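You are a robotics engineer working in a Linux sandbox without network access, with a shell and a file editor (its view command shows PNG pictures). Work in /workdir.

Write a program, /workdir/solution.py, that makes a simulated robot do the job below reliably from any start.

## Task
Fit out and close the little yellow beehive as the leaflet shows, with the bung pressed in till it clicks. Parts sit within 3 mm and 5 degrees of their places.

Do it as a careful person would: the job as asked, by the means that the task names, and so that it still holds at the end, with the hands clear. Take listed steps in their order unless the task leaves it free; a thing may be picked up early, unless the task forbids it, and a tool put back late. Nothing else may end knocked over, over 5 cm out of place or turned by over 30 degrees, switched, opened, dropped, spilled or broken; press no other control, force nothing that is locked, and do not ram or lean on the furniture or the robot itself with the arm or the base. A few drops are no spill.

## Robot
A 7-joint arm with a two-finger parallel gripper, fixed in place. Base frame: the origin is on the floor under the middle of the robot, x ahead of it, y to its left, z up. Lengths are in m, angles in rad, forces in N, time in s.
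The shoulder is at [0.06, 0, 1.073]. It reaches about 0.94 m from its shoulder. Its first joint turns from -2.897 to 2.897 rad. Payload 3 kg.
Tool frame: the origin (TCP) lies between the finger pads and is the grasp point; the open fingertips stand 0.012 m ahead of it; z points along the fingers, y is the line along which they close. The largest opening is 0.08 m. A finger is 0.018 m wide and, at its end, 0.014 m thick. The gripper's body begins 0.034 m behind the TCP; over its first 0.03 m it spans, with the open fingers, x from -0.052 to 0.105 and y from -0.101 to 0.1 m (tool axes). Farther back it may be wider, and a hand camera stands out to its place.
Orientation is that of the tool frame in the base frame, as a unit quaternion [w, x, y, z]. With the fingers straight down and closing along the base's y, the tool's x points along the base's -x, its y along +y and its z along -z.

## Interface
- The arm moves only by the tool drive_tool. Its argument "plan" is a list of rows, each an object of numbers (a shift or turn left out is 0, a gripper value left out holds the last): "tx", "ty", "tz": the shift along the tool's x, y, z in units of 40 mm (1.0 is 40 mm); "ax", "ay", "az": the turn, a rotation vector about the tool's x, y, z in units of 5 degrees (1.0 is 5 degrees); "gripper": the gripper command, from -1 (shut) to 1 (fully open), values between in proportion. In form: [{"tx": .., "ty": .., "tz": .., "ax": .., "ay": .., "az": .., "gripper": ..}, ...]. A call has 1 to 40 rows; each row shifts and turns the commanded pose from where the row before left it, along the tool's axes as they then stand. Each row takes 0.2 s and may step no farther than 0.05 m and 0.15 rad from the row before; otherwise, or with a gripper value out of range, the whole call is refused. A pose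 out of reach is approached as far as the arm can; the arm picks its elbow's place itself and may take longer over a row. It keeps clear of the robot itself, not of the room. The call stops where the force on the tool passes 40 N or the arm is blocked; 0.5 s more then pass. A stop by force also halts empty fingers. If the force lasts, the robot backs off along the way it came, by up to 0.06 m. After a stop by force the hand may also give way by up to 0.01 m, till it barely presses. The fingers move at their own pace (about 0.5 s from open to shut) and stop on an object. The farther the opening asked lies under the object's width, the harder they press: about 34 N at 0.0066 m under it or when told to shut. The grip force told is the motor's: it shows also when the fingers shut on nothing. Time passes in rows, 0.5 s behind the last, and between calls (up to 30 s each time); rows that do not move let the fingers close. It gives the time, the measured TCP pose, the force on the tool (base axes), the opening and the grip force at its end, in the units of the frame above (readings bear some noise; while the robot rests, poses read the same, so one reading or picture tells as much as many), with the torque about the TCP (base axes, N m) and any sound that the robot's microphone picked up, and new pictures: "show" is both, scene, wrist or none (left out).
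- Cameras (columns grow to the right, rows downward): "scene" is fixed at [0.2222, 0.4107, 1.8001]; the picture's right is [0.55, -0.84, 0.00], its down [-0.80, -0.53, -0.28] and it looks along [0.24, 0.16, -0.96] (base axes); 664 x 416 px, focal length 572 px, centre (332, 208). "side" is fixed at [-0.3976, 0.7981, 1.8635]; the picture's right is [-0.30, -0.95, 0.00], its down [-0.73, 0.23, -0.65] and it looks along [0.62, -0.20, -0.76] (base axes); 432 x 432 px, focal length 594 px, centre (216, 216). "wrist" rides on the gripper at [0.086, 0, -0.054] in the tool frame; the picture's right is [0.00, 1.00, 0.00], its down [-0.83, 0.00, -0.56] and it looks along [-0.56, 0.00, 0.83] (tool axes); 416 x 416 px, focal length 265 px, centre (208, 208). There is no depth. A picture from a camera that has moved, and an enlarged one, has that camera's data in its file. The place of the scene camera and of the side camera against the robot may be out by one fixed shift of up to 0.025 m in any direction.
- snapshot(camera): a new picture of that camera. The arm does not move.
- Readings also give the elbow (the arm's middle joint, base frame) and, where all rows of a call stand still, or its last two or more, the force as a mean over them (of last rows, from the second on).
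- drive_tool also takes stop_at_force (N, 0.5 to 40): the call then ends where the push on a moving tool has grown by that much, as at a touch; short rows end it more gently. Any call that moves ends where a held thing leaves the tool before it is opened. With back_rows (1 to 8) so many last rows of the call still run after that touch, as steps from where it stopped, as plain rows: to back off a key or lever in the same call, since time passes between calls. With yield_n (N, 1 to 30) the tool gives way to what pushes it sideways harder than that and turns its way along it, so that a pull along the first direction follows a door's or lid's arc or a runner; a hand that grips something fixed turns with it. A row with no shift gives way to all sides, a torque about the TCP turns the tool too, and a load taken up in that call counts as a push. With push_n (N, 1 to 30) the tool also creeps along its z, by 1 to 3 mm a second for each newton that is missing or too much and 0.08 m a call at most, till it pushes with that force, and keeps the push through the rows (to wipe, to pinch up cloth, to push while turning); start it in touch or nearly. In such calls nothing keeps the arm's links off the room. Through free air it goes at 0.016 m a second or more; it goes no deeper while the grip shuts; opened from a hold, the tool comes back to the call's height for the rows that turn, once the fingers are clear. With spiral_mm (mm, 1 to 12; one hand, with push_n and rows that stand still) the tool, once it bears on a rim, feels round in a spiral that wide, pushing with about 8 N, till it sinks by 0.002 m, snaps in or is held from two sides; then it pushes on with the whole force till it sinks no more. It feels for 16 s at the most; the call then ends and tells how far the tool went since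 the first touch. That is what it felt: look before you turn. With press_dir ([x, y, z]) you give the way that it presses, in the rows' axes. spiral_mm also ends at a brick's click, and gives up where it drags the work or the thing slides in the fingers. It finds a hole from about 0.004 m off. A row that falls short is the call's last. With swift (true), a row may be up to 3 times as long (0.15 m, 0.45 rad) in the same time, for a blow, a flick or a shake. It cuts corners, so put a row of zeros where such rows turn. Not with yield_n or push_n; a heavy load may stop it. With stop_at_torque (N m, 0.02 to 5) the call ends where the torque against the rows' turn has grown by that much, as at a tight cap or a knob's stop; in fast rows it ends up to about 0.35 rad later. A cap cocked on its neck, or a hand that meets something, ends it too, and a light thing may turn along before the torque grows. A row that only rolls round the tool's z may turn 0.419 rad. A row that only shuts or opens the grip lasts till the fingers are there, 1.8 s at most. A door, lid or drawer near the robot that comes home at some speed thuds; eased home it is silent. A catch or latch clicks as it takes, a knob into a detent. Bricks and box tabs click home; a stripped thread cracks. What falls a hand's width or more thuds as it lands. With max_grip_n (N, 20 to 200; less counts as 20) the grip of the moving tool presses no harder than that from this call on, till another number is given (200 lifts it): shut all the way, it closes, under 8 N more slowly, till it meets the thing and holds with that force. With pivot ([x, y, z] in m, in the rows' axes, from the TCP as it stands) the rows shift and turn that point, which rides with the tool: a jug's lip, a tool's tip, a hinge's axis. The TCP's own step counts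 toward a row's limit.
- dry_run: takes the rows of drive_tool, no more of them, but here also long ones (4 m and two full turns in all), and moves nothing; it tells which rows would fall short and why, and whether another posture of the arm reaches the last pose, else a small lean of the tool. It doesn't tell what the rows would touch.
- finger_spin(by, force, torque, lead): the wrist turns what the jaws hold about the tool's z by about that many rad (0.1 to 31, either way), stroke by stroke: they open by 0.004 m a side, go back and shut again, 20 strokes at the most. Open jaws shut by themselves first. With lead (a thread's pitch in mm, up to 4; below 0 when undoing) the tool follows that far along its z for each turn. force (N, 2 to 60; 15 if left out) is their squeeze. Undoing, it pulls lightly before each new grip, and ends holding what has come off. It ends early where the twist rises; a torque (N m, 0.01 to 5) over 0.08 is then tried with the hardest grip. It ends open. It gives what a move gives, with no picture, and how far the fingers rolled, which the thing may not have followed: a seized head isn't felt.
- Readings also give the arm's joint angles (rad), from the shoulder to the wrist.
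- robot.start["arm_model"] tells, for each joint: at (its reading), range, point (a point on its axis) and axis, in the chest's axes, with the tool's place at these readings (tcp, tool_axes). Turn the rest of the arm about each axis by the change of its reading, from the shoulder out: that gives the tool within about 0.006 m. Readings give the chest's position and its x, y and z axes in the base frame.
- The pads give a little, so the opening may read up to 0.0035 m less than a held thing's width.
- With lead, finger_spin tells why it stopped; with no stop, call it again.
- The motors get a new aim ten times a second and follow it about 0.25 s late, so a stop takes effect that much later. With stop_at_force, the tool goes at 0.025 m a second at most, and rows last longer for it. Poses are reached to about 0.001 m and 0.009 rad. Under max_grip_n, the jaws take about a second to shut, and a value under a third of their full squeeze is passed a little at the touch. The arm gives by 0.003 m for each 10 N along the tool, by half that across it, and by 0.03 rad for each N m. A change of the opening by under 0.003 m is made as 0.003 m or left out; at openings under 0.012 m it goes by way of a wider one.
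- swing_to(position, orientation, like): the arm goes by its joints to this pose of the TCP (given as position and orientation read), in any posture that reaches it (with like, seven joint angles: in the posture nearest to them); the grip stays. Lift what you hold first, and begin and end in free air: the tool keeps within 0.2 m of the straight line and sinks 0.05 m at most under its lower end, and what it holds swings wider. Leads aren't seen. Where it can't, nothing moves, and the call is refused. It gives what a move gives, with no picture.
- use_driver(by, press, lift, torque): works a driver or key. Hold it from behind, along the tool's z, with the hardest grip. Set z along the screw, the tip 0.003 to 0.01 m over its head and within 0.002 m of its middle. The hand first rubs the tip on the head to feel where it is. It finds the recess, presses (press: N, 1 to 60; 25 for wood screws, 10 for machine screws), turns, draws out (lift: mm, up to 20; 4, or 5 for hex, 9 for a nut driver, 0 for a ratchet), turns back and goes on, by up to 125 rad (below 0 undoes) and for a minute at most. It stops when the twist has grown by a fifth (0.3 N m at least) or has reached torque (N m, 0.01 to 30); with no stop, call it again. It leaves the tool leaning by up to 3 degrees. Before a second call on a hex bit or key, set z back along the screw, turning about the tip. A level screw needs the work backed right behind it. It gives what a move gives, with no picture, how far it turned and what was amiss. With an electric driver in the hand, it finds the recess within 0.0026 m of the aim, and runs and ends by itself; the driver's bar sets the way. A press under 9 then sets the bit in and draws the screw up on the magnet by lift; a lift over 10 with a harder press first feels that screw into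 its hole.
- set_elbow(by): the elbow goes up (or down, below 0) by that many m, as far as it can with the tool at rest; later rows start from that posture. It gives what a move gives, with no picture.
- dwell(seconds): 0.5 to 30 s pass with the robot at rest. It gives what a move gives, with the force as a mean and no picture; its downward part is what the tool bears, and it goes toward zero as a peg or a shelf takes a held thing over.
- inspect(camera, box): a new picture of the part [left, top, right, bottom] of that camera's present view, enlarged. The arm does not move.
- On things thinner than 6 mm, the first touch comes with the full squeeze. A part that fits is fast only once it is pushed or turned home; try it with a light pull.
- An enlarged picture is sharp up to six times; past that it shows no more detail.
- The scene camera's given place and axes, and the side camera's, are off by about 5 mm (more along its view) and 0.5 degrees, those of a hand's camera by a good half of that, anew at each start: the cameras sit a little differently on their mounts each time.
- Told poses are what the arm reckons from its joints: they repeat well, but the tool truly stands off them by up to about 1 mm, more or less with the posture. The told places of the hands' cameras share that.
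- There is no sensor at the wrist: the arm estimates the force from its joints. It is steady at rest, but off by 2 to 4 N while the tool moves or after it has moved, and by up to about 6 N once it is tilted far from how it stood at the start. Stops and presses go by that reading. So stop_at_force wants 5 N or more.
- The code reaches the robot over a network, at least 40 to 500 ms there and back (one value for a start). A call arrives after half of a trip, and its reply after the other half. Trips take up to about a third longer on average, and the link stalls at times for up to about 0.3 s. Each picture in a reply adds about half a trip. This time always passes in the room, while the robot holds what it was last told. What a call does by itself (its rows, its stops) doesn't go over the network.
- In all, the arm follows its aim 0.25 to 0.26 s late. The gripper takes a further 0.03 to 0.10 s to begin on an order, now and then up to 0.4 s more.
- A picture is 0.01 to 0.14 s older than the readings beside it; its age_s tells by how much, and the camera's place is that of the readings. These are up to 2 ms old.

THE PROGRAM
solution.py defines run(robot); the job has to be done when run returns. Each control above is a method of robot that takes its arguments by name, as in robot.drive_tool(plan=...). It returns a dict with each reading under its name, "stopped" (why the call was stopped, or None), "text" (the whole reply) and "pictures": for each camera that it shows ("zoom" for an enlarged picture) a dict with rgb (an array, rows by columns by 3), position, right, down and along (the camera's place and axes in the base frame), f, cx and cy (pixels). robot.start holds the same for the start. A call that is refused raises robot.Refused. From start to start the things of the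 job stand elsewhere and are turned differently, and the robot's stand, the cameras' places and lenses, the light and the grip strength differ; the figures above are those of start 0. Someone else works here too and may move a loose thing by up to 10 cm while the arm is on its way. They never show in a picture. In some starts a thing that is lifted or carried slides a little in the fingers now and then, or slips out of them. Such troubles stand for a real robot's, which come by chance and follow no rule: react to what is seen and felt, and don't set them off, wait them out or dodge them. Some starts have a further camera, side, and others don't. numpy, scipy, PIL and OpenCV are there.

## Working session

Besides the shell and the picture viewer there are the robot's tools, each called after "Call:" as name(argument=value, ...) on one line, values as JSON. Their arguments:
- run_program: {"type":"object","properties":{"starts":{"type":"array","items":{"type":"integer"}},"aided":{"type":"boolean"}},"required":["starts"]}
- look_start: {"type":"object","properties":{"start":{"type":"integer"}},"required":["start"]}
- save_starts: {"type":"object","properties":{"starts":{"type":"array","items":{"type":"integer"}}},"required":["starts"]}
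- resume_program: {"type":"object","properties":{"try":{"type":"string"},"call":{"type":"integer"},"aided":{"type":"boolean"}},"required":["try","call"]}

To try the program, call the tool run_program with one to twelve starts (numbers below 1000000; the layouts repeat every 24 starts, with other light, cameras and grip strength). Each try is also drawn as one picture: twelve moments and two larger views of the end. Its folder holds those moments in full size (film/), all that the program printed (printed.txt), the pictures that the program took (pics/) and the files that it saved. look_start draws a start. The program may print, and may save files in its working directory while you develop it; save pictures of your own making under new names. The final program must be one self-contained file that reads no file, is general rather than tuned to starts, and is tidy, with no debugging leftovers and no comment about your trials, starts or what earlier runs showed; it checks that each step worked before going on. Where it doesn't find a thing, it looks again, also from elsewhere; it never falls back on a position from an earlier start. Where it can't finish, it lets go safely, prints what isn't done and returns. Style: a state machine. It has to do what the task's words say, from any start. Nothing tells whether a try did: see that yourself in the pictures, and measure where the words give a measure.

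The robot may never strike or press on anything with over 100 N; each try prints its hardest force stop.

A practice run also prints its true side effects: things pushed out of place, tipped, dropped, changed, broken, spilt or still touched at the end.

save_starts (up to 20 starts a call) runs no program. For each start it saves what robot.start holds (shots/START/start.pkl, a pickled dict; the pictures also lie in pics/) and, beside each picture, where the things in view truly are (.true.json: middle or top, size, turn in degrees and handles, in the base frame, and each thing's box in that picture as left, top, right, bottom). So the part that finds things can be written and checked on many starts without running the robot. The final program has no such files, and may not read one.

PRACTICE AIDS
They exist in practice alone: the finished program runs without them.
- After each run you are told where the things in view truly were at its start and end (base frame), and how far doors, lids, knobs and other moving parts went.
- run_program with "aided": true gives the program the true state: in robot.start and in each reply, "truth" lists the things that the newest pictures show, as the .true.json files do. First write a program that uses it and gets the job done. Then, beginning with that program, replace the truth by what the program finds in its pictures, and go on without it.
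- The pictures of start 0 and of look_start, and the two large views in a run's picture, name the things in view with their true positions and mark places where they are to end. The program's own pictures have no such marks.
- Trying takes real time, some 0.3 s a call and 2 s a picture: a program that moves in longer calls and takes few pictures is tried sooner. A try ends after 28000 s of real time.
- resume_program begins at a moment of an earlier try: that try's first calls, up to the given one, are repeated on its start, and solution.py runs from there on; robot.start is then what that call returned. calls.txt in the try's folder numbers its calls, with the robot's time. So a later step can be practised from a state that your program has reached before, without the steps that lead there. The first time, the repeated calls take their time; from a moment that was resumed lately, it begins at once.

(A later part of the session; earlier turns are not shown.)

```bash
cd /workdir && cat src/40_arm* src/50_bench*
```

```text
# ----------------------------------------------------------------------------
# The arm: what it can reach, how it moves and how it takes pictures
# ----------------------------------------------------------------------------

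HAND = boxes_mm((-30, 30, -102, 102, -130, -34), (-52, -30, -21, 21, -85, -40), (30, 80, -7, 7, -112, -66),
                (75, 112, -14, 14, -85, -45), (-60, 60, -60, 60, -290, -130))
FINGER_TIP, FINGER_HALF_WIDTH, WIDE_OPEN = 12 * MM, 9 * MM, 80 * MM
ROW_KEYS = ("tx", "ty", "tz", "ax", "ay", "az")
ROW_UNITS = np.array([40 * MM] * 3 + [5 * DEG] * 3)
TOUCH = 6.5     # N: a push that counts as contact


def fingers(opening):
    half = opening / 2 / MM
    return boxes_mm(*[span for s in (-1, 1) for span in ((-9, 9, s * half, s * (half + 14), -10, 12),
                                                         (-11, 11, s * half, s * (half + 27), -34, -10))])


def hand_pose(position, heading, tilt):
    """Fingers down, the camera on the side `heading`, the fingertips swung that way by `tilt`."""
    return upright(position, heading) @ turn(x=np.pi) @ turn(y=tilt)


def raised(T, by):
    return shift(z=by) @ T


def unit(vector):
    return vector / np.linalg.norm(vector)


def eased(count):
    """Shares of a way for so many rows, slow at both ends."""
    return 0.5 - 0.5 * np.cos(np.pi * np.arange(1, count + 1) / count)


class Reach:
    """The arm's geometry with the elbow held high."""

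    def __init__(self, start):
        model = start["arm_model"]
        points = np.array(model["point"])
        self.shoulder = start["chest position"] + points[1] @ start["chest axes"]
        self.upper_arm, self.forearm = (np.linalg.norm(points[a] - points[b]) for a, b in ((3, 1), (4, 3)))
        self.wrist_back = (model["tcp"] - points[5]) @ model["axis"][6]
        self.wrist_side = np.linalg.norm(np.cross(model["tcp"] - points[5], model["axis"][6]))
        self.spin_range = model["range"][6]

    def posture(self, T):
        """Wrist, elbow and the last joint's angle for a pose of the tool."""
        flange, elbow = apply(T, (0, 0, -self.wrist_back)), self.shoulder
        for _ in range(3):
            inward = unit((elbow - flange) @ T[:3, :2])
            wrist = flange + self.wrist_side * T[:3, :2] @ inward
            span = np.linalg.norm(wrist - self.shoulder)
            along = (wrist - self.shoulder) / span
            out = (span ** 2 + self.upper_arm ** 2 - self.forearm ** 2) / (2 * span)
            up = np.sqrt(max(self.upper_arm ** 2 - out ** 2, 0)) * unit([0, 0, 1] - along[2] * along)
            elbow = self.shoulder + out * along + up
        middle = np.mean(self.spin_range)
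        return wrist, elbow, middle + wrap(-np.arctan2(inward[1], inward[0]) - middle)

    def spare(self, T):
        """How much farther the arm could stretch (m) and its last joint turn (rad) at this pose."""
        wrist, _, spin = self.posture(T)
        stretch = self.upper_arm + self.forearm - 6 * MM - np.linalg.norm(wrist - self.shoulder)
        return stretch, min(spin - self.spin_range[0], self.spin_range[1] - spin)

    def bearing(self, point):
        return np.arctan2(*(point - self.shoulder)[1::-1])

    def drawn_in(self, T, margin=5 * MM):
        """The pose, shifted level toward the robot as far as it has to be for the arm to get there."""
        inward = unit((self.shoulder - T[:3, 3]) * [1, 1, 0])
        for _ in range(3):
            T = shift(*inward * max(margin - self.spare(T)[0], 0)) @ T
        return T

    def crossing(self, A, B):
        """Poses from A to B, turning the way round that the last joint allows."""
        wanted = self.bearing(B[:3, 3]) - self.bearing(A[:3, 3]) - (self.posture(B)[2] - self.posture(A)[2])
        yaw = wanted + wrap(yaw_of(B) - yaw_of(A) - wanted)
        unturned = pose((turn(z=-yaw) @ B)[:3, :3], B[:3, 3])
        way = offset(unturned, A)
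        count = np.linalg.norm(way[:3]) / 0.025 + (abs(yaw) + np.linalg.norm(way[3:])) / 0.09
        poses = []
        for share in eased(int(count) + 2):
            T = between(A, unturned, share)
            poses.append(self.drawn_in(pose((turn(z=share * yaw) @ T)[:3, :3], T[:3, 3]), 0))
        return poses


class Slipped(Exception):
    """The held part has left the fingers."""


class Arm:
    """The robot with its last readings. `aim` is the commanded pose, `tool` the measured one."""

    def __init__(self, robot):
        self.robot = robot
        self.reach = Reach(robot.start)
        self.load = None        # the width of what the fingers hold
        self.heard = ""
        self.note(robot.start)
        self.aim = self.tool
        self.lens = View(robot.start["pictures"]["wrist"])
        self.lens_place = inverse(self.tool) @ self.lens.told
        self.mount = np.eye(4)  # how the hand camera truly sits against its told place

    def note(self, reply):
        w, x, y, z = reply["orientation"]
        self.tool = pose(Rotation.from_quat([x, y, z, w]).as_matrix(), reply["position"])
        self.width, self.elbow = reply["width"], np.array(reply["elbow"])
        self.force = np.array(reply["force"])
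        self.heard += reply["text"]
        if self.load and self.width < 0.5 * self.load:
            self.load = None
            self.aim = self.tool
            raise Slipped

    def drive(self, poses, **options):
        """Run through the poses, one row each; False if the move was cut short."""
        for first in range(0, len(poses), 40):
            chunk = poses[first:first + 40]
            rows = [dict(zip(ROW_KEYS, map(float, offset(B, A) / ROW_UNITS)))
                    for A, B in zip([self.aim] + chunk, chunk)]
            reply = self.robot.drive_tool(plan=rows, **options)
            self.note(reply)
            if reply["stopped"]:
                nearest = min(chunk, key=lambda T: np.linalg.norm(offset(T, self.tool) / ROW_UNITS))
                self.aim = pose(nearest[:3, :3], self.tool[:3, 3])
                return False
            self.aim = chunk[-1]
        return True

    def move(self, target, step=0.02, **options):
        way = offset(target, self.aim)
        count = int(np.linalg.norm(way[:3]) / step + np.linalg.norm(way[3:]) / 0.08) + 1
        return self.drive([between(self.aim, target, share) for share in eased(count)], **options)

    def feel(self, target, step=2 * MM, force=TOUCH):
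        """Go in short rows until something is touched; False if something was."""
        way = offset(target, self.aim)
        count = int(np.linalg.norm(way[:3]) / step + np.linalg.norm(way[3:]) / 0.03) + 1
        return self.drive([between(self.aim, target, k / count) for k in range(1, count + 1)], stop_at_force=force)

    def settle(self, target):
        """Come down onto the target in small steps, each taking out half of the arm's lag; False at a touch."""
        heights = np.array([6, 4.5, 3, 1.5, 0, 0, 0, 0, 0]) * MM
        if not self.feel(raised(target, heights[0]), 3 * MM):
            return False
        for height, lower in zip(heights, heights[1:]):
            miss = (raised(target, height) - self.tool)[:3, 3]
            if height == 0 and np.linalg.norm(miss * [1, 1, 0.5]) < 0.35 * MM:
                break
            if not self.feel(raised(shift(*0.5 * miss) @ self.aim, lower - height), 4 * MM):
                return False
        return True

    def raise_elbow(self):
        if self.elbow[2] < self.reach.posture(self.tool)[1][2] - 0.025:
            self.note(self.robot.set_elbow(by=0.3))

    def open(self, opening):
        self.load = None
        self.note(self.robot.drive_tool(plan=[{"gripper": float(2 * opening / WIDE_OPEN - 1)}]))

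    def shut(self):
        self.note(self.robot.drive_tool(plan=[{"gripper": -1.0}, {}]))

    def scene(self):
        return View(self.robot.snapshot(camera="scene")["pictures"]["scene"])

    def camera_at(self, tool):
        return tool @ self.lens_place @ self.mount

    def look(self, points=None):
        """A view through the hand camera, enlarged to these points if any are given."""
        cover = [(self.tool, fingers(self.width) + [[-1.5 * MM], [1.5 * MM]] * np.array([1, 0, 1]))]
        if points is not None:
            self.lens.camera = self.camera_at(self.tool)
            pixels = np.clip(self.lens.project(points), 0, self.lens.size)
            side = np.clip(np.ptp(pixels, axis=0).max(), self.lens.size[0] / 5, self.lens.size[0])
            corner = np.clip((pixels.min(0) + pixels.max(0) - side) / 2, 0, self.lens.size - side)
            if side < 0.95 * self.lens.size[0]:
                reply = self.robot.inspect(camera="wrist", box=[float(v) for v in (*corner, *corner + side)])
                return View(reply["pictures"]["zoom"], self.mount, cover)
        return View(self.robot.snapshot(camera="wrist")["pictures"]["wrist"], self.mount, cover)

    def view_pose(self, point, heading, tilt, distance):
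        """The tool's pose that has the point at this distance, in the picture's middle above the fingers."""
        T = hand_pose((0, 0, 0), heading, tilt)
        ahead = apply(self.camera_at(T), distance * unit(np.array([0, -0.2, 1])))
        return self.reach.drawn_in(shift(*point - ahead) @ T)


# ----------------------------------------------------------------------------
# The bench: where the things are, and which poses of the arm keep clear of them
# ----------------------------------------------------------------------------

HEADROOM = 0.15     # the fingers and what they hold travel at least this high over the table
LIFT = 0.11         # the hand has to be able to rise this far from where it takes or leaves a part


@dataclass(eq=False)
class Thing:
    name: str
    shape: Shape
    pose: np.ndarray = None
    holder: "Thing" = None      # what it stands or hangs in; None on the table

    def inside(self, other):
        return self is other or (self.holder is not None and self.holder.inside(other))


class Bench:
    def __init__(self, arm):
        self.arm = arm
        self.table = Thing("table", TABLE)      # its origin is where the hive first stood
        self.extent = None                      # the corners of the table's part that the kit took up
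        self.hive = Thing("hive body", HIVE)
        self.leaflet = Thing("leaflet", LEAFLET)
        self.rack = Thing("frame holder", rack_shape(RACK_X))
        self.stand = Thing("excluder holder", STAND)
        self.excluder = Thing("queen excluder", EXCLUDER, holder=self.stand)
        self.frames = [Thing(f"comb frame {k + 1}", FRAME, holder=self.rack) for k in range(len(RACK_X))]
        self.feeder = Thing("feeder", FEEDER)
        self.block = Thing("entrance block", BLOCK)
        self.board = Thing("crown board", BOARD)
        self.bung = Thing("bung", BUNG)
        self.roof = Thing("roof", ROOF)
        self.loose = [self.rack, self.roof, self.board, self.stand, self.feeder, self.block, self.bung]
        self.things = [self.hive, self.leaflet, self.excluder, *self.frames, *self.loose]

    @property
    def floor(self):
        return self.table.pose[2, 3]

    def around(self, thing=None, exact=False):
        """(pose, boxes) of all other known things; a holder's own shape already has what it holds."""
        holds_it = thing in (self.rack, self.stand)
        return [(other.pose, other.shape.boxes if exact and other is self.hive else other.shape.hull)
                for other in self.things
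                if other.pose is not None and other is not thing and not (holds_it and other.inside(thing))]

    def put(self, thing, T):
        """Note a thing's new pose; what it holds goes with it."""
        if thing.pose is not None:
            change = T @ inverse(thing.pose)
            for other in self.things:
                if other.pose is not None and other.inside(thing):
                    other.pose = change @ other.pose
        elif thing is self.rack:
            for frame, x in zip(self.frames, RACK_X):
                frame.pose = T @ shift(x * MM, 0, 15 * MM)
        elif thing is self.stand:
            self.excluder.pose = T @ shift(z=5 * MM)
        thing.pose = T

    def take(self, part):
        """Note that a part has left its place."""
        from_rack = part.holder is self.rack
        part.pose = part.holder = None
        if from_rack:
            self.rack.shape = rack_shape([x for frame, x in zip(self.frames, RACK_X) if frame.holder is self.rack])

    # Finding

    def find(self, thing, views, middle, radius):
        """Look for a thing that stands on the table within `radius` of `middle`."""
        shape, others = thing.shape, self.around(thing)
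        spans = spans_for(shape, (18, 18, 0, 0, 0, 45) if shape is FEEDER else (10, 10, 0, 0, 0, 10))
        best, best_pose = (0.35 if shape is FEEDER else 0.56), None
        for view in views:
            for guess, score in spot(shape, view, self.floor, middle, radius, others, keep=3):
                if score > best:
                    T, backing = track(shape, guess, [view], spans, others=others)
                    if score * backing > best and clearance(T, shape.hull, others) > -6 * MM:
                        best, best_pose = score * backing, T
        dbg('find', thing.name, best_pose is not None, best)
        if best_pose is not None:
            self.put(thing, self.nearest_alike(thing, best_pose))
        return best_pose is not None

    @staticmethod
    def nearest_alike(thing, T):
        if thing.pose is None:
            return T
        return min(thing.shape.alike(T), key=lambda P: abs(wrap(yaw_of(P) - yaw_of(thing.pose))))

    def follow(self, thing, view, ranges=(10, 10, 0, 0, 0, 5), spread=ON_TABLE, axes=None, hidden_by=(), step=2 * MM):
        """A thing's pose near where it was last seen, or None."""
        others = [*self.around(thing, exact=True), *hidden_by]
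        T, backing = track(thing.shape, thing.pose, [view], spans_for(thing.shape, ranges, step), spread, axes, others)
        dbg('follow', thing.name, backing, np.round(offset(T, thing.pose) / MM_DEG, 1), 'seen', Outline(thing.shape, T, view, others).share_seen)
        return T if backing > 0.45 else None

    # Keeping clear

    def solids(self, thing=None):
        return self.around(thing) + [(self.table.pose, TABLE.hull)]

    def arm_room(self, tool):
        """The distance from the middle of the wrist and forearm to the leaflet."""
        if self.leaflet.pose is None:
            return np.inf
        wrist, elbow, _ = self.arm.reach.posture(tool)
        return distance(np.linspace(wrist, elbow, 9), self.leaflet.pose, LEAFLET.hull).min()

    def strain(self, tool, opening, solids, lift=0.0):
        """What speaks against a pose of the hand: 0 if nothing does, infinite if it can't be taken."""
        stretch, spin = np.min([self.arm.reach.spare(raised(tool, z)) for z in {0, lift}], axis=0)
        cost = shortfall(stretch, 0, 0.035) + shortfall(spin, 0.1, 0.5) + shortfall(self.arm_room(tool), 0.055, 0.11)
        if np.isfinite(cost):
            cost += shortfall(clearance(tool, HAND, solids), 1.5 * MM, 12 * MM)
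        if np.isfinite(cost):
            cost += shortfall(clearance(tool, fingers(opening), solids), 0.2 * MM, 3 * MM)
        return cost

    def travel(self, target, load=None):
        """Go up, across and down to the target. `load` is (pose in the tool's frame, boxes) of a held part."""
        arm, solids = self.arm, self.solids()
        bodies = [(np.eye(4), np.vstack([HAND, fingers(arm.width)]))] + ([load] if load else [])
        hang = max(arm.aim[2, 3] - lowest(arm.aim @ T, boxes) for T, boxes in bodies)
        for level in self.floor + HEADROOM + hang + np.arange(0, 0.25, 0.04):
            up, over = (arm.reach.drawn_in(raised(T, max(level - T[2, 3], 0)), 0) for T in (arm.aim, target))
            path = arm.reach.crossing(up, over)
            if all(clearance(tool @ T, boxes, solids) > 20 * MM and self.arm_room(tool) > 0.08
                   for tool in path[1::2] for T, boxes in bodies):
                break
        dbg('travel level', level - self.floor, 'rows', len(path))
        if not (np.allclose(up, arm.aim, atol=1e-4) or arm.move(up)) or not arm.drive(path):
            return False
        arm.raise_elbow()
        return np.allclose(over, target, atol=1e-4) or arm.move(target)

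    def viewpoints(self, shape, T, others, far):
        """Poses of the tool from which a shape at T is seen well, the best first and each from another side."""
        arm, solids, options = self.arm, self.solids(), []
        for swing in np.arange(-180, 180, 30) * DEG:
            poses = []
            for tilt in np.array([-10, 5, 20]) * DEG:
                tool = arm.view_pose(apply(T, shape.middle), yaw_of(arm.aim) + swing, tilt, far)
                tool = arm.reach.drawn_in(raised(tool, max(self.floor + HEADROOM + 0.02 - tool[2, 3], 0)))
                arm.lens.camera = arm.camera_at(tool)
                outline = Outline(shape, T, arm.lens, [*others, (tool, fingers(WIDE_OPEN))])
                spin = abs(arm.reach.posture(tool)[2] - arm.reach.posture(arm.aim)[2])
                poses.append((0.1 * (spin + self.strain(tool, WIDE_OPEN, solids))
                              - outline.share_seen - 2 * outline.telling(), tool))
            options.append(min(poses, key=lambda option: option[0]))
        chosen = []
        for cost, tool in sorted(options, key=lambda option: option[0]):
            if np.isfinite(cost) and all(abs(wrap(yaw_of(tool) - yaw_of(other))) > 80 * DEG for other in chosen):
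                chosen.append(tool)
        return chosen


def lowest(T, boxes):
    middles, halves = apply(T, boxes.mean(1)), (boxes[:, 1] - boxes[:, 0]) / 2
    return (middles[:, 2] - halves @ np.abs(T[2, :3])).min()


def clearance(T, boxes, solids):
    return min((gap(T, boxes, *solid) for solid in solids), default=np.inf)


def shortfall(value, least, ample):
    """A cost that grows from 0 at an ample value to 3 at the least one, and is infinite below that."""
    return 3 * max((ample - value) / (ample - least), 0) ** 2 if value >= least else np.inf
```

```bash
cd /workdir && cat src/60_steps* src/70_machine*
```

```text
# ----------------------------------------------------------------------------
# The leaflet's steps, and how each part is held for its step
# ----------------------------------------------------------------------------

@dataclass
class Grip:
    tool: np.ndarray    # the tool's pose in the part's frame
    width: float
    cost: float
    aside: float = 0.0  # how far off centre the fingers come down; in closing they draw the part over

    @property
    def entry(self):
        return self.tool @ shift(y=self.aside)

    @property
    def wide(self):
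        return min(self.width + 12 * MM + 2 * abs(self.aside), WIDE_OPEN)

    @property
    def loose(self):
        return max(self.width + 5 * MM, 13 * MM)


def grips(spots, heading, width, depths, tilt, asides=(0,)):
    """Ways to pinch a part from above, in mm and degrees; the first spot and depth and that tilt are best.

    spots: places on its top. heading: the camera's side. depths: how far down the fingertips reach.
    """
    options = []
    for (i, place), (j, depth), lean in itertools.product(enumerate(spots), enumerate(depths), range(-24, 51, 4)):
        T = hand_pose(np.array(place) * MM, heading * DEG, lean * DEG) @ shift(z=-FINGER_TIP / 2)
        T = raised(T, (place[2] - depth) * MM - lowest(T, fingers(0)[:1]))
        cost = 0.15 * i + 0.6 * j + ((lean - tilt) / 25) ** 2
        options += [Grip(T, width * MM, cost + abs(aside) / 8, aside * MM) for aside in asides]
    return sorted(options, key=lambda grip: grip.cost)


@dataclass
class Step:
    part: Thing
    base: Thing         # what it goes on or in
    seat: np.ndarray    # its pose there
    grips: list
    halts: tuple = ()   # places (mm from the seat, y toward the camera) from which to look on the way in
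    mouth: float = 10   # the height (mm) from which it goes straight down
    drop: float = 0     # the height (mm) at which the fingers have to let go
    any_grips: list = None  # the grips that serve just to move it about on the table

    @property
    def goal(self):
        return self.base.pose @ self.seat


def leaflet_steps(bench):
    """The steps in the leaflet's order."""
    def at(*place):
        return shift(*np.array(place) * MM)

    def frame_step(frame, x):
        """There is no room for a finger beside the outer frames: they are held high and let into their notches."""
        depth, tilt, drop = (5.5, 0, 7) if x in (min(NOTCH_X), max(NOTCH_X)) else (12, 12, 0)
        return Step(frame, hive, at(x, 0, 15), grips([(0, 0, 84)], 90, 16, (depth,), tilt),
                    [(0, 0, 115), (0, 0, 19)], 11, drop)

    hive, board = bench.hive, bench.board
    block_grips = grips([(0, -y, 22) for y in (2, 4, 6, 8, 10)], 90, 50, (13, 9), 24, (0, -11, 11))
    across_block = grips([(-x, 0, 22) for x in (0, 8, 16)], 0, 24, (15,), 0, (0, -12, 12, -24, 24))
    bar_spots = [(x, y, 20) for y in (0, -20, -40) for x in (49, -49)]
    return [
        Step(bench.excluder, hive, at(SLOT_X, 0, 10), grips([(0, 0, 88)], 90, 4, (18, 12), 12),
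             [(0, 10, 125), (10, 5, 100)], 93),
        Step(bench.feeder, hive, at(73, 0, 10), grips([(0, 0, 88)], 0, 12, (17, 12), 8), [(0, 0, 125), (0, 0, 102)], 95),
        *map(frame_step, bench.frames, NOTCH_X),
        Step(bench.block, hive, at(*CRADLE, 10), block_grips, [(0, 0, 110), (0, 0, 16)], 8,
             any_grips=across_block + block_grips),
        Step(board, hive, at(0, 0, 100), grips(bar_spots, 90, 14, (12,), 4, (0, -12, 12)), [(0, 0, 45), (0, 0, 15)], 5),
        Step(bench.bung, board, at(0, 0, 0), grips([(0, 0, 17.5)], 0, 37, (9,), 0, (0, -9, 9, -18, 18)),
             [(0, 0, 50), (0, 0, 25)], 9),
        Step(bench.roof, board, at(0, 0, -8), grips([(0, 0, 56)], 0, 20, (18,), 8, (0, -12, 12)), [(0, 0, 55)], 34),
    ]


@dataclass
class Plan:
    step: Step
    grip: Grip
    pick: np.ndarray    # the turns that give the part, where it is and on its seat, the way round that the grip means
    place: np.ndarray
    cost: float


def best_turn(bench, part, T, tool, opening):
    """The least strain of the hand at `tool` on a part at T, and the part's like turn that gives it."""
    solids = bench.solids(part)
    options = [(bench.strain(T @ spin @ tool, opening, solids, LIFT), spin) for spin in part.shape.alike(np.eye(4))]
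    return min(options, key=lambda option: option[0])


def picks(bench, part, T, options):
    """(cost, grip, turn) for each of the grips with which the part can be taken at T."""
    for grip in options:
        cost, spin = best_turn(bench, part, T, grip.entry, grip.wide)
        cost += grip.cost + shortfall(gap(grip.entry, HAND, np.eye(4), part.shape.hull), 2 * MM, 8 * MM)
        if np.isfinite(cost) and grip.aside:
            drawn = T @ spin @ grip.entry @ inverse(grip.tool)
            cost += shortfall(clearance(drawn, part.shape.hull, bench.around(part)), 3 * MM, 10 * MM)
        if np.isfinite(cost):
            yield cost, grip, spin


def make_plan(bench, step, ways):
    """The best of the ways to take the part (see picks) that also serves to seat it, or None."""
    best = None
    for cost, grip, spin in ways:
        if best and grip.cost >= best.cost:
            break
        if not best or cost < best.cost:
            strain, place = best_turn(bench, step.part, raised(step.goal, step.drop * MM), grip.tool, grip.loose)
            if cost + strain < (best.cost if best else np.inf):
                best = Plan(step, grip, spin, place, cost + strain)
    return best


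def free_places(bench, part):
    """Poses on the table among the kit where the part could stand, those with the most room first."""
    low, high = bench.extent
    places = [shift(x, y) for x in np.arange(low[0], high[0], 0.04) for y in np.arange(low[1], high[1], 0.03)]
    places = [bench.table.pose @ T for T in places
              if np.all((part.shape.corners(T) >= low) & (part.shape.corners(T) <= high), axis=0)[:2].all()]
    room = np.array([clearance(T, part.shape.hull, bench.around(part)) for T in places])
    way = np.array([np.linalg.norm((T - bench.hive.pose)[:3, 3]) for T in places])
    return [places[k] for k in np.argsort(0.1 * way - np.minimum(room, 0.07)) if room[k] > 15 * MM]


def plan_step(bench, step):
    """A plan for the step, or else one that first moves the part to where it can be taken as the step needs."""
    part = step.part
    best = make_plan(bench, step, picks(bench, part, part.pose, step.grips))
    if (best and best.cost < 6) or part.shape in (FRAME, EXCLUDER):
        return best
    options = sorted(step.any_grips or step.grips, key=lambda grip: grip.cost)
    ways = list(picks(bench, part, part.pose, options))
    least = best.cost - 2 if best else np.inf
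    for T in free_places(bench, part)[:25] if ways else ():
        move = make_plan(bench, Step(part, bench.table, inverse(bench.table.pose) @ T, options), ways)
        after = move and move.cost < least and make_plan(bench, step, picks(bench, part, T, step.grips))
        if after and max(move.cost, after.cost) < least:
            best, least = move, max(move.cost, after.cost)
    return best


# ----------------------------------------------------------------------------
# The state machine
# ----------------------------------------------------------------------------

class State(Enum):
    """Each state's value names the method that runs it and returns the next state."""
    FIND_HIVE = "find_hive"
    CALIBRATE = "calibrate"
    SURVEY = "survey"
    CHOOSE = "choose"
    LOCATE = "locate"
    SEARCH = "search"
    GRASP = "grasp"
    CARRY = "carry"
    INSERT = "insert"
    PRESS = "press"
    RELEASE = "release"
    CHECK = "check"
    GIVE_UP = "give_up"
    FINISH = "finish"
    END = None


TABLE_HEIGHTS = np.arange(0.6, 0.91, 0.05)
OVERVIEWS = [(0, 0), (0.28, 0), (-0.29, 0), (0.36, 0.14), (0.36, -0.14), (-0.36, 0.14), (-0.36, -0.14), (0, -0.16)]
IN_HOLDER = MM_DEG * [0.7, 0.7, 0.3, 0.2, 1, 0.4]
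IN_FINGERS = MM_DEG * [3, 0.4, 3, 0.5, 3, 0.3]
ON_SEAT = MM_DEG * [3, 3, 3, 2, 2, 3]
BENEATH = MM_DEG * [5, 5, 1.5, 0.15, 0.15, 3]


class Job:
    def __init__(self, robot):
        self.robot = robot
        self.arm = Arm(robot)
        self.bench = Bench(self.arm)
        self.todo = leaflet_steps(self.bench)
        self.plan = None
        self.held = None            # the part's pose in the tool's frame
        self.visits = Counter()     # how often each state has run for the present step

    def run(self):
        state = State.FIND_HIVE
        while state is not State.END:
            self.visits[state] += 1
            if self.visits[state] > 4:
                state = State.GIVE_UP
            dbg('==', state.name, self.todo[0].part.name if self.todo else '')
            try:
                state = getattr(self, state.value)()
            except Slipped:
                dbg('SLIPPED')
                self.held = None
                state = State.SEARCH

    # Getting to know the bench

    def find_hive(self):
        arm, bench = self.arm, self.bench
        shoulder = arm.reach.shoulder
        for swing in np.array([0, 0, 40, -40, 80, -80]) * DEG:
            if self.visits[State.FIND_HIVE] > 1 or swing:
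                pass
            rough, backing = spot_hive(arm.scene(), TABLE_HEIGHTS, shoulder, 0.95)
            dbg('scene hive', backing)
            if backing < 0.4:
                continue
            top = apply(rough, (0, 0, HIVE.high[2]))
            arm.move(arm.reach.drawn_in(raised(arm.aim, max(rough[2, 3] + 0.36 - arm.aim[2, 3], 0))))
            arm.drive(arm.reach.crossing(arm.aim, arm.view_pose(top, arm.reach.bearing(top) + np.pi, 0, 0.31)))
            arm.raise_elbow()
            T, backing = spot_hive(arm.look(), rough[2, 3] + np.arange(-0.04, 0.041, 0.02), top, 0.12)
            dbg('wrist hive', backing)
            if backing > 0.8:
                bench.hive.pose = bench.table.pose = T
                return State.CALIBRATE
        return State.GIVE_UP

    def calibrate(self):
        """See the hive from four sides: that gives the table's height and the hand camera's true seat."""
        arm, bench = self.arm, self.bench
        T, sightings = bench.hive.pose, []
        top = apply(T, (0, 0, HIVE.high[2]))
        for swing, tilt in np.array([(80, 0), (180, -10), (270, 10), (0, 35)]) * DEG:
            arm.drive(arm.reach.crossing(arm.aim, arm.view_pose(top, arm.reach.bearing(top) + swing, tilt, 0.29)))
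            arm.raise_elbow()
            view = arm.look(HIVE.corners(T, 12 * MM))
            seen, backing = track(HIVE, T, [view], spans_for(HIVE, (16, 16, 9, 0, 0, 1)), ANYWHERE)
            dbg('calib', backing)
            if backing < 0.7:
                return State.FIND_HIVE
            sightings.append((view, fit(HIVE, seen, [view], ANYWHERE, 1.5 * MM)))
        T, arm.mount = calibrate(sightings)
        dbg('mount', np.round(offset(arm.mount, np.eye(4)) / MM_DEG, 2), 'hive', T[:3, 3], yaw_of(T) / DEG)
        bench.hive.pose = bench.table.pose = upright(T[:3, 3], yaw_of(T))
        return State.SURVEY

    def overview(self, point):
        """A wide view of the table round a point, from above all that stands there."""
        arm = self.arm
        bearing = arm.reach.bearing(point)
        tool = arm.view_pose(apply(upright(point, bearing), (0.04, 0, 0)), bearing, 22 * DEG, 0.46)
        arm.move(arm.reach.drawn_in(raised(arm.aim, max(tool[2, 3] - arm.aim[2, 3], 0))))
        arm.drive(arm.reach.crossing(arm.aim, tool))
        arm.raise_elbow()
        return arm.look()

    def survey(self):
        bench, views = self.bench, []
        for count, (x, y) in enumerate(OVERVIEWS, 1):
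            views.append(self.overview(apply(bench.table.pose, (x, y, 0))))
            if count < 3:
                continue
            if bench.leaflet.pose is None:
                bench.leaflet.pose = spot_leaflet(views, bench.table.pose)
            for thing in bench.loose:
                if thing.pose is None:
                    bench.find(thing, views if count == 3 else views[-1:], bench.table.pose[:3, 3], 0.6)
            if all(thing.pose is not None for thing in bench.things):
                break
        corners = np.vstack([thing.shape.corners(inverse(bench.table.pose) @ thing.pose)
                             for thing in [bench.hive, *bench.loose] if thing.pose is not None])
        bench.extent = corners.min(0) + 15 * MM, corners.max(0) - 15 * MM
        for thing in bench.things: dbg('  at', thing.name, None if thing.pose is None else (np.round(thing.pose[:3, 3], 4), round(yaw_of(thing.pose) / DEG, 1)))
        return State.CHOOSE

    # Taking a part

    def choose(self):
        if not self.todo:
            return State.FINISH
        step = self.todo[0]
        if step.part.pose is None:
            return State.SEARCH
        self.plan = plan_step(self.bench, step)
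        if self.plan: dbg('plan', self.plan.cost, np.round(self.plan.grip.tool[:3, 3] / MM, 1), 'tilt', round(np.arcsin(self.plan.grip.tool[2, 0]) / DEG), 'aside', self.plan.grip.aside, 'staging' * (self.plan.step is not step))
        return State.LOCATE if self.plan else State.GIVE_UP

    def entry(self):
        """The tool's pose for closing on the part."""
        return self.plan.step.part.pose @ self.plan.pick @ self.plan.grip.entry

    def sight_part(self):
        """Look at the part, and first at its holder if it has one; False if it isn't where it was."""
        bench, part = self.bench, self.plan.step.part
        ground = part.holder if part.holder in (bench.rack, bench.stand, bench.hive) else None
        view = self.arm.look((ground or part).shape.corners((ground or part).pose, 12 * MM))
        if ground:
            T = bench.follow(ground, view)
            if T is None:
                return False
            bench.put(ground, T)
        if part.holder in (None, bench.table):
            T = bench.follow(part, view, (10, 10, 0, 0, 0, 10))
        else:
            T = bench.follow(part, view, (2, 0, 0, 0, 4, 0), IN_HOLDER, part.pose @ shift(z=8 * MM), step=MM)
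        if T is not None:
            bench.put(part, T)
        return T is not None

    def locate(self):
        arm, bench, part = self.arm, self.bench, self.plan.step.part
        was, entry = part.pose, self.entry()
        bench.travel(arm.reach.drawn_in(raised(entry, max(0.08, bench.floor + 0.17 - entry[2, 3]))))
        arm.open(self.plan.grip.wide)
        if not self.sight_part():
            return State.SEARCH
        return State.GRASP if np.abs(part.shape.corners(was) - part.shape.corners(part.pose)).max() < 5 * MM else State.CHOOSE

    def search(self):
        """Look for the part round where it was last seen, then all over the bench."""
        bench, part = self.bench, self.todo[0].part
        thing = part.holder if part.holder in (bench.rack, bench.stand) else part
        points = [apply(bench.table.pose, (x, y, 0)) for x, y in OVERVIEWS]
        if thing.pose is not None:
            points.insert(0, thing.pose[:3, 3])
            if bench.find(thing, [self.arm.look()], points[0], 0.15):
                return State.CHOOSE
        for point in points:
            if bench.find(thing, [self.overview(point)], point, 0.3):
                return State.CHOOSE
        return State.GIVE_UP

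    def grasp(self):
        arm, bench, grip, part = self.arm, self.bench, self.plan.grip, self.plan.step.part
        over = part.shape.high[2] - lowest(grip.tool, fingers(0)) + 12 * MM
        if not arm.feel(raised(self.entry(), over), 5 * MM, 10) or not self.sight_part():
            return State.SEARCH
        arm.move(raised(self.entry(), over))
        arm.settle(self.entry())
        dbg('at grasp', np.round(offset(arm.tool, self.entry()) / MM_DEG, 2), arm.force)
        if arm.tool[2, 3] > self.entry()[2, 3] + 2 * MM:
            return State.LOCATE
        arm.shut()
        dbg('shut', arm.width / MM, np.round(offset(arm.tool, self.entry()) / MM_DEG, 2), arm.force)
        if not grip.width - 4.5 * MM < arm.width < grip.width + 2.5 * MM or arm.width < 2 * MM:
            arm.open(grip.wide)
            return State.LOCATE
        self.held = inverse(grip.tool)
        arm.load = arm.width
        bench.take(part)
        arm.move(arm.aim @ self.held @ shift(z=25 * MM) @ grip.tool, 6 * MM)
        return State.CARRY

    # Seating it

    def over_seat(self, place):
        """The tool's pose that has the held part at this place (mm) from its seat."""
        return self.plan.step.goal @ self.plan.place @ shift(*np.array(place) * MM) @ inverse(self.held)

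    def height(self):
        """How high (mm) the held part is over its seat."""
        return offset(self.arm.tool @ self.held, self.plan.step.goal)[2] / MM

    def carry(self):
        step = self.plan.step
        self.bench.travel(self.over_seat(step.halts[0] if step.halts else (0, 0, 110)), (self.held, step.part.shape.hull))
        return State.INSERT

    def sight_held(self, view):
        """Measure how the part sits in the fingers; False if it isn't made out."""
        shape, tool = self.plan.step.part.shape, self.arm.tool
        T = fit(shape, tool @ self.held, [view], IN_FINGERS, 1.5 * MM, tool)
        backing = support(shape, T, [view])
        dbg('held0', backing, np.round(offset(inverse(tool) @ T @ self.plan.grip.tool, np.eye(4)) / MM_DEG, 2), 'seen', Outline(shape, T, view).share_seen)
        for ranges in ((12, 0, 0, 0, 14, 0), (12, 0, 12, 0, 14, 0)):
            slid, slid_backing = track(shape, tool @ self.held, [view], spans_for(shape, ranges, 1.5 * MM), IN_FINGERS, tool)
            if slid_backing > backing + 0.12:
                T, backing = slid, slid_backing
                dbg('held1', backing, np.round(offset(inverse(tool) @ T @ self.plan.grip.tool, np.eye(4)) / MM_DEG, 2))
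        if backing > 0.55:
            self.held = inverse(tool) @ T
        return backing > 0.55

    def line_up(self, halt):
        """Bring the part to this place before its seat, looking at both; False if the way is blocked."""
        arm, bench, step = self.arm, self.bench, self.plan.step
        for _ in range(3):
            if not arm.feel(self.over_seat(halt), 4 * MM):
                return False
            view, before = arm.look(), self.over_seat(halt)
            self.sight_held(view)
            hidden_by = [(arm.tool @ self.held, step.part.shape.hull)]
            T = bench.follow(step.base, view, (6, 6, 0, 0, 0, 2), BENEATH, hidden_by=hidden_by)
            if T is not None:
                bench.put(step.base, T)
            if np.abs(offset(self.over_seat(halt), before) / MM_DEG).max() < 2.5:
                break
        return True

    def insert(self):
        arm, step = self.arm, self.plan.step
        arm.heard = ""
        if all(self.line_up(halt) for halt in step.halts) and arm.settle(self.over_seat((0, 0, step.mouth))):
            dbg('mouth', np.round(offset(arm.tool @ self.held, step.goal @ self.plan.place) / MM_DEG, 2))
            arm.feel(raised(arm.aim, ((step.drop - 1 if step.drop else -5) - self.height()) * MM))
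            dbg('down', np.round(offset(arm.tool @ self.held, step.goal @ self.plan.place) / MM_DEG, 2), arm.force)
            if step.part is self.bench.bung:
                return State.PRESS
            if self.height() < step.drop + 1.5 or step.part is self.bench.roof:
                return State.RELEASE
        arm.move(self.over_seat(step.halts[0] if step.halts else (0, 0, 110)))
        return State.INSERT

    def press(self):
        arm = self.arm
        arm.feel(raised(arm.aim, -(self.height() + 12) * MM), 1 * MM, 28)
        dbg('pressed', self.height(), arm.force, REC.log[-1][2]['text'])
        return State.RELEASE

    def release(self):
        arm, bench, step = self.arm, self.bench, self.plan.step
        arm.move(raised(pose(arm.aim[:3, :3], arm.tool[:3, 3]), 0.4 * MM))
        arm.open(self.plan.grip.loose)
        self.held = None
        step.part.pose, step.part.holder = step.goal, step.base
        arm.move(arm.reach.drawn_in(raised(arm.aim, LIFT), 0), 0.012)
        return State.CHECK if step is self.todo[0] else State.CHOOSE

    def check(self):
        arm, bench, step = self.arm, self.bench, self.todo[0]
        part = step.part
        for tool in bench.viewpoints(part.shape, step.goal, bench.around(part, True), 0.17 + part.shape.radius)[:2]:
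            bench.travel(tool)
            view = arm.look(np.vstack([part.shape.corners(step.goal, 20 * MM), step.base.shape.corners(step.base.pose)]))
            T = bench.follow(step.base, view, (6, 6, 0, 0, 0, 2), BENEATH)
            if T is not None:
                bench.put(step.base, T)
            others = bench.around(part, True)
            T = fit(part.shape, step.goal, [view], MM_DEG * [1, 1, 0.3, 0.3, 0.5, 1], 2 * MM, others=others)
            dbg('check seat', support(part.shape, T, [view], others), np.round(offset(T, step.goal) / MM_DEG, 2), 'telling', Outline(part.shape, T, view, others).telling())
            T = bench.follow(part, view, (6, 6, 12, 0, 0, 4), ON_SEAT)
            if T is not None:
                dbg('check', np.round(offset(T, step.goal) / MM_DEG, 2))
                break
        self.todo.pop(0)
        self.visits.clear()
        return State.CHOOSE

    # Ending

    def give_up(self):
        print("Not done:", ", ".join(step.part.name for step in self.todo))
        return State.END

    def finish(self):
        return State.END


def run(robot):
    Job(robot).run()
```

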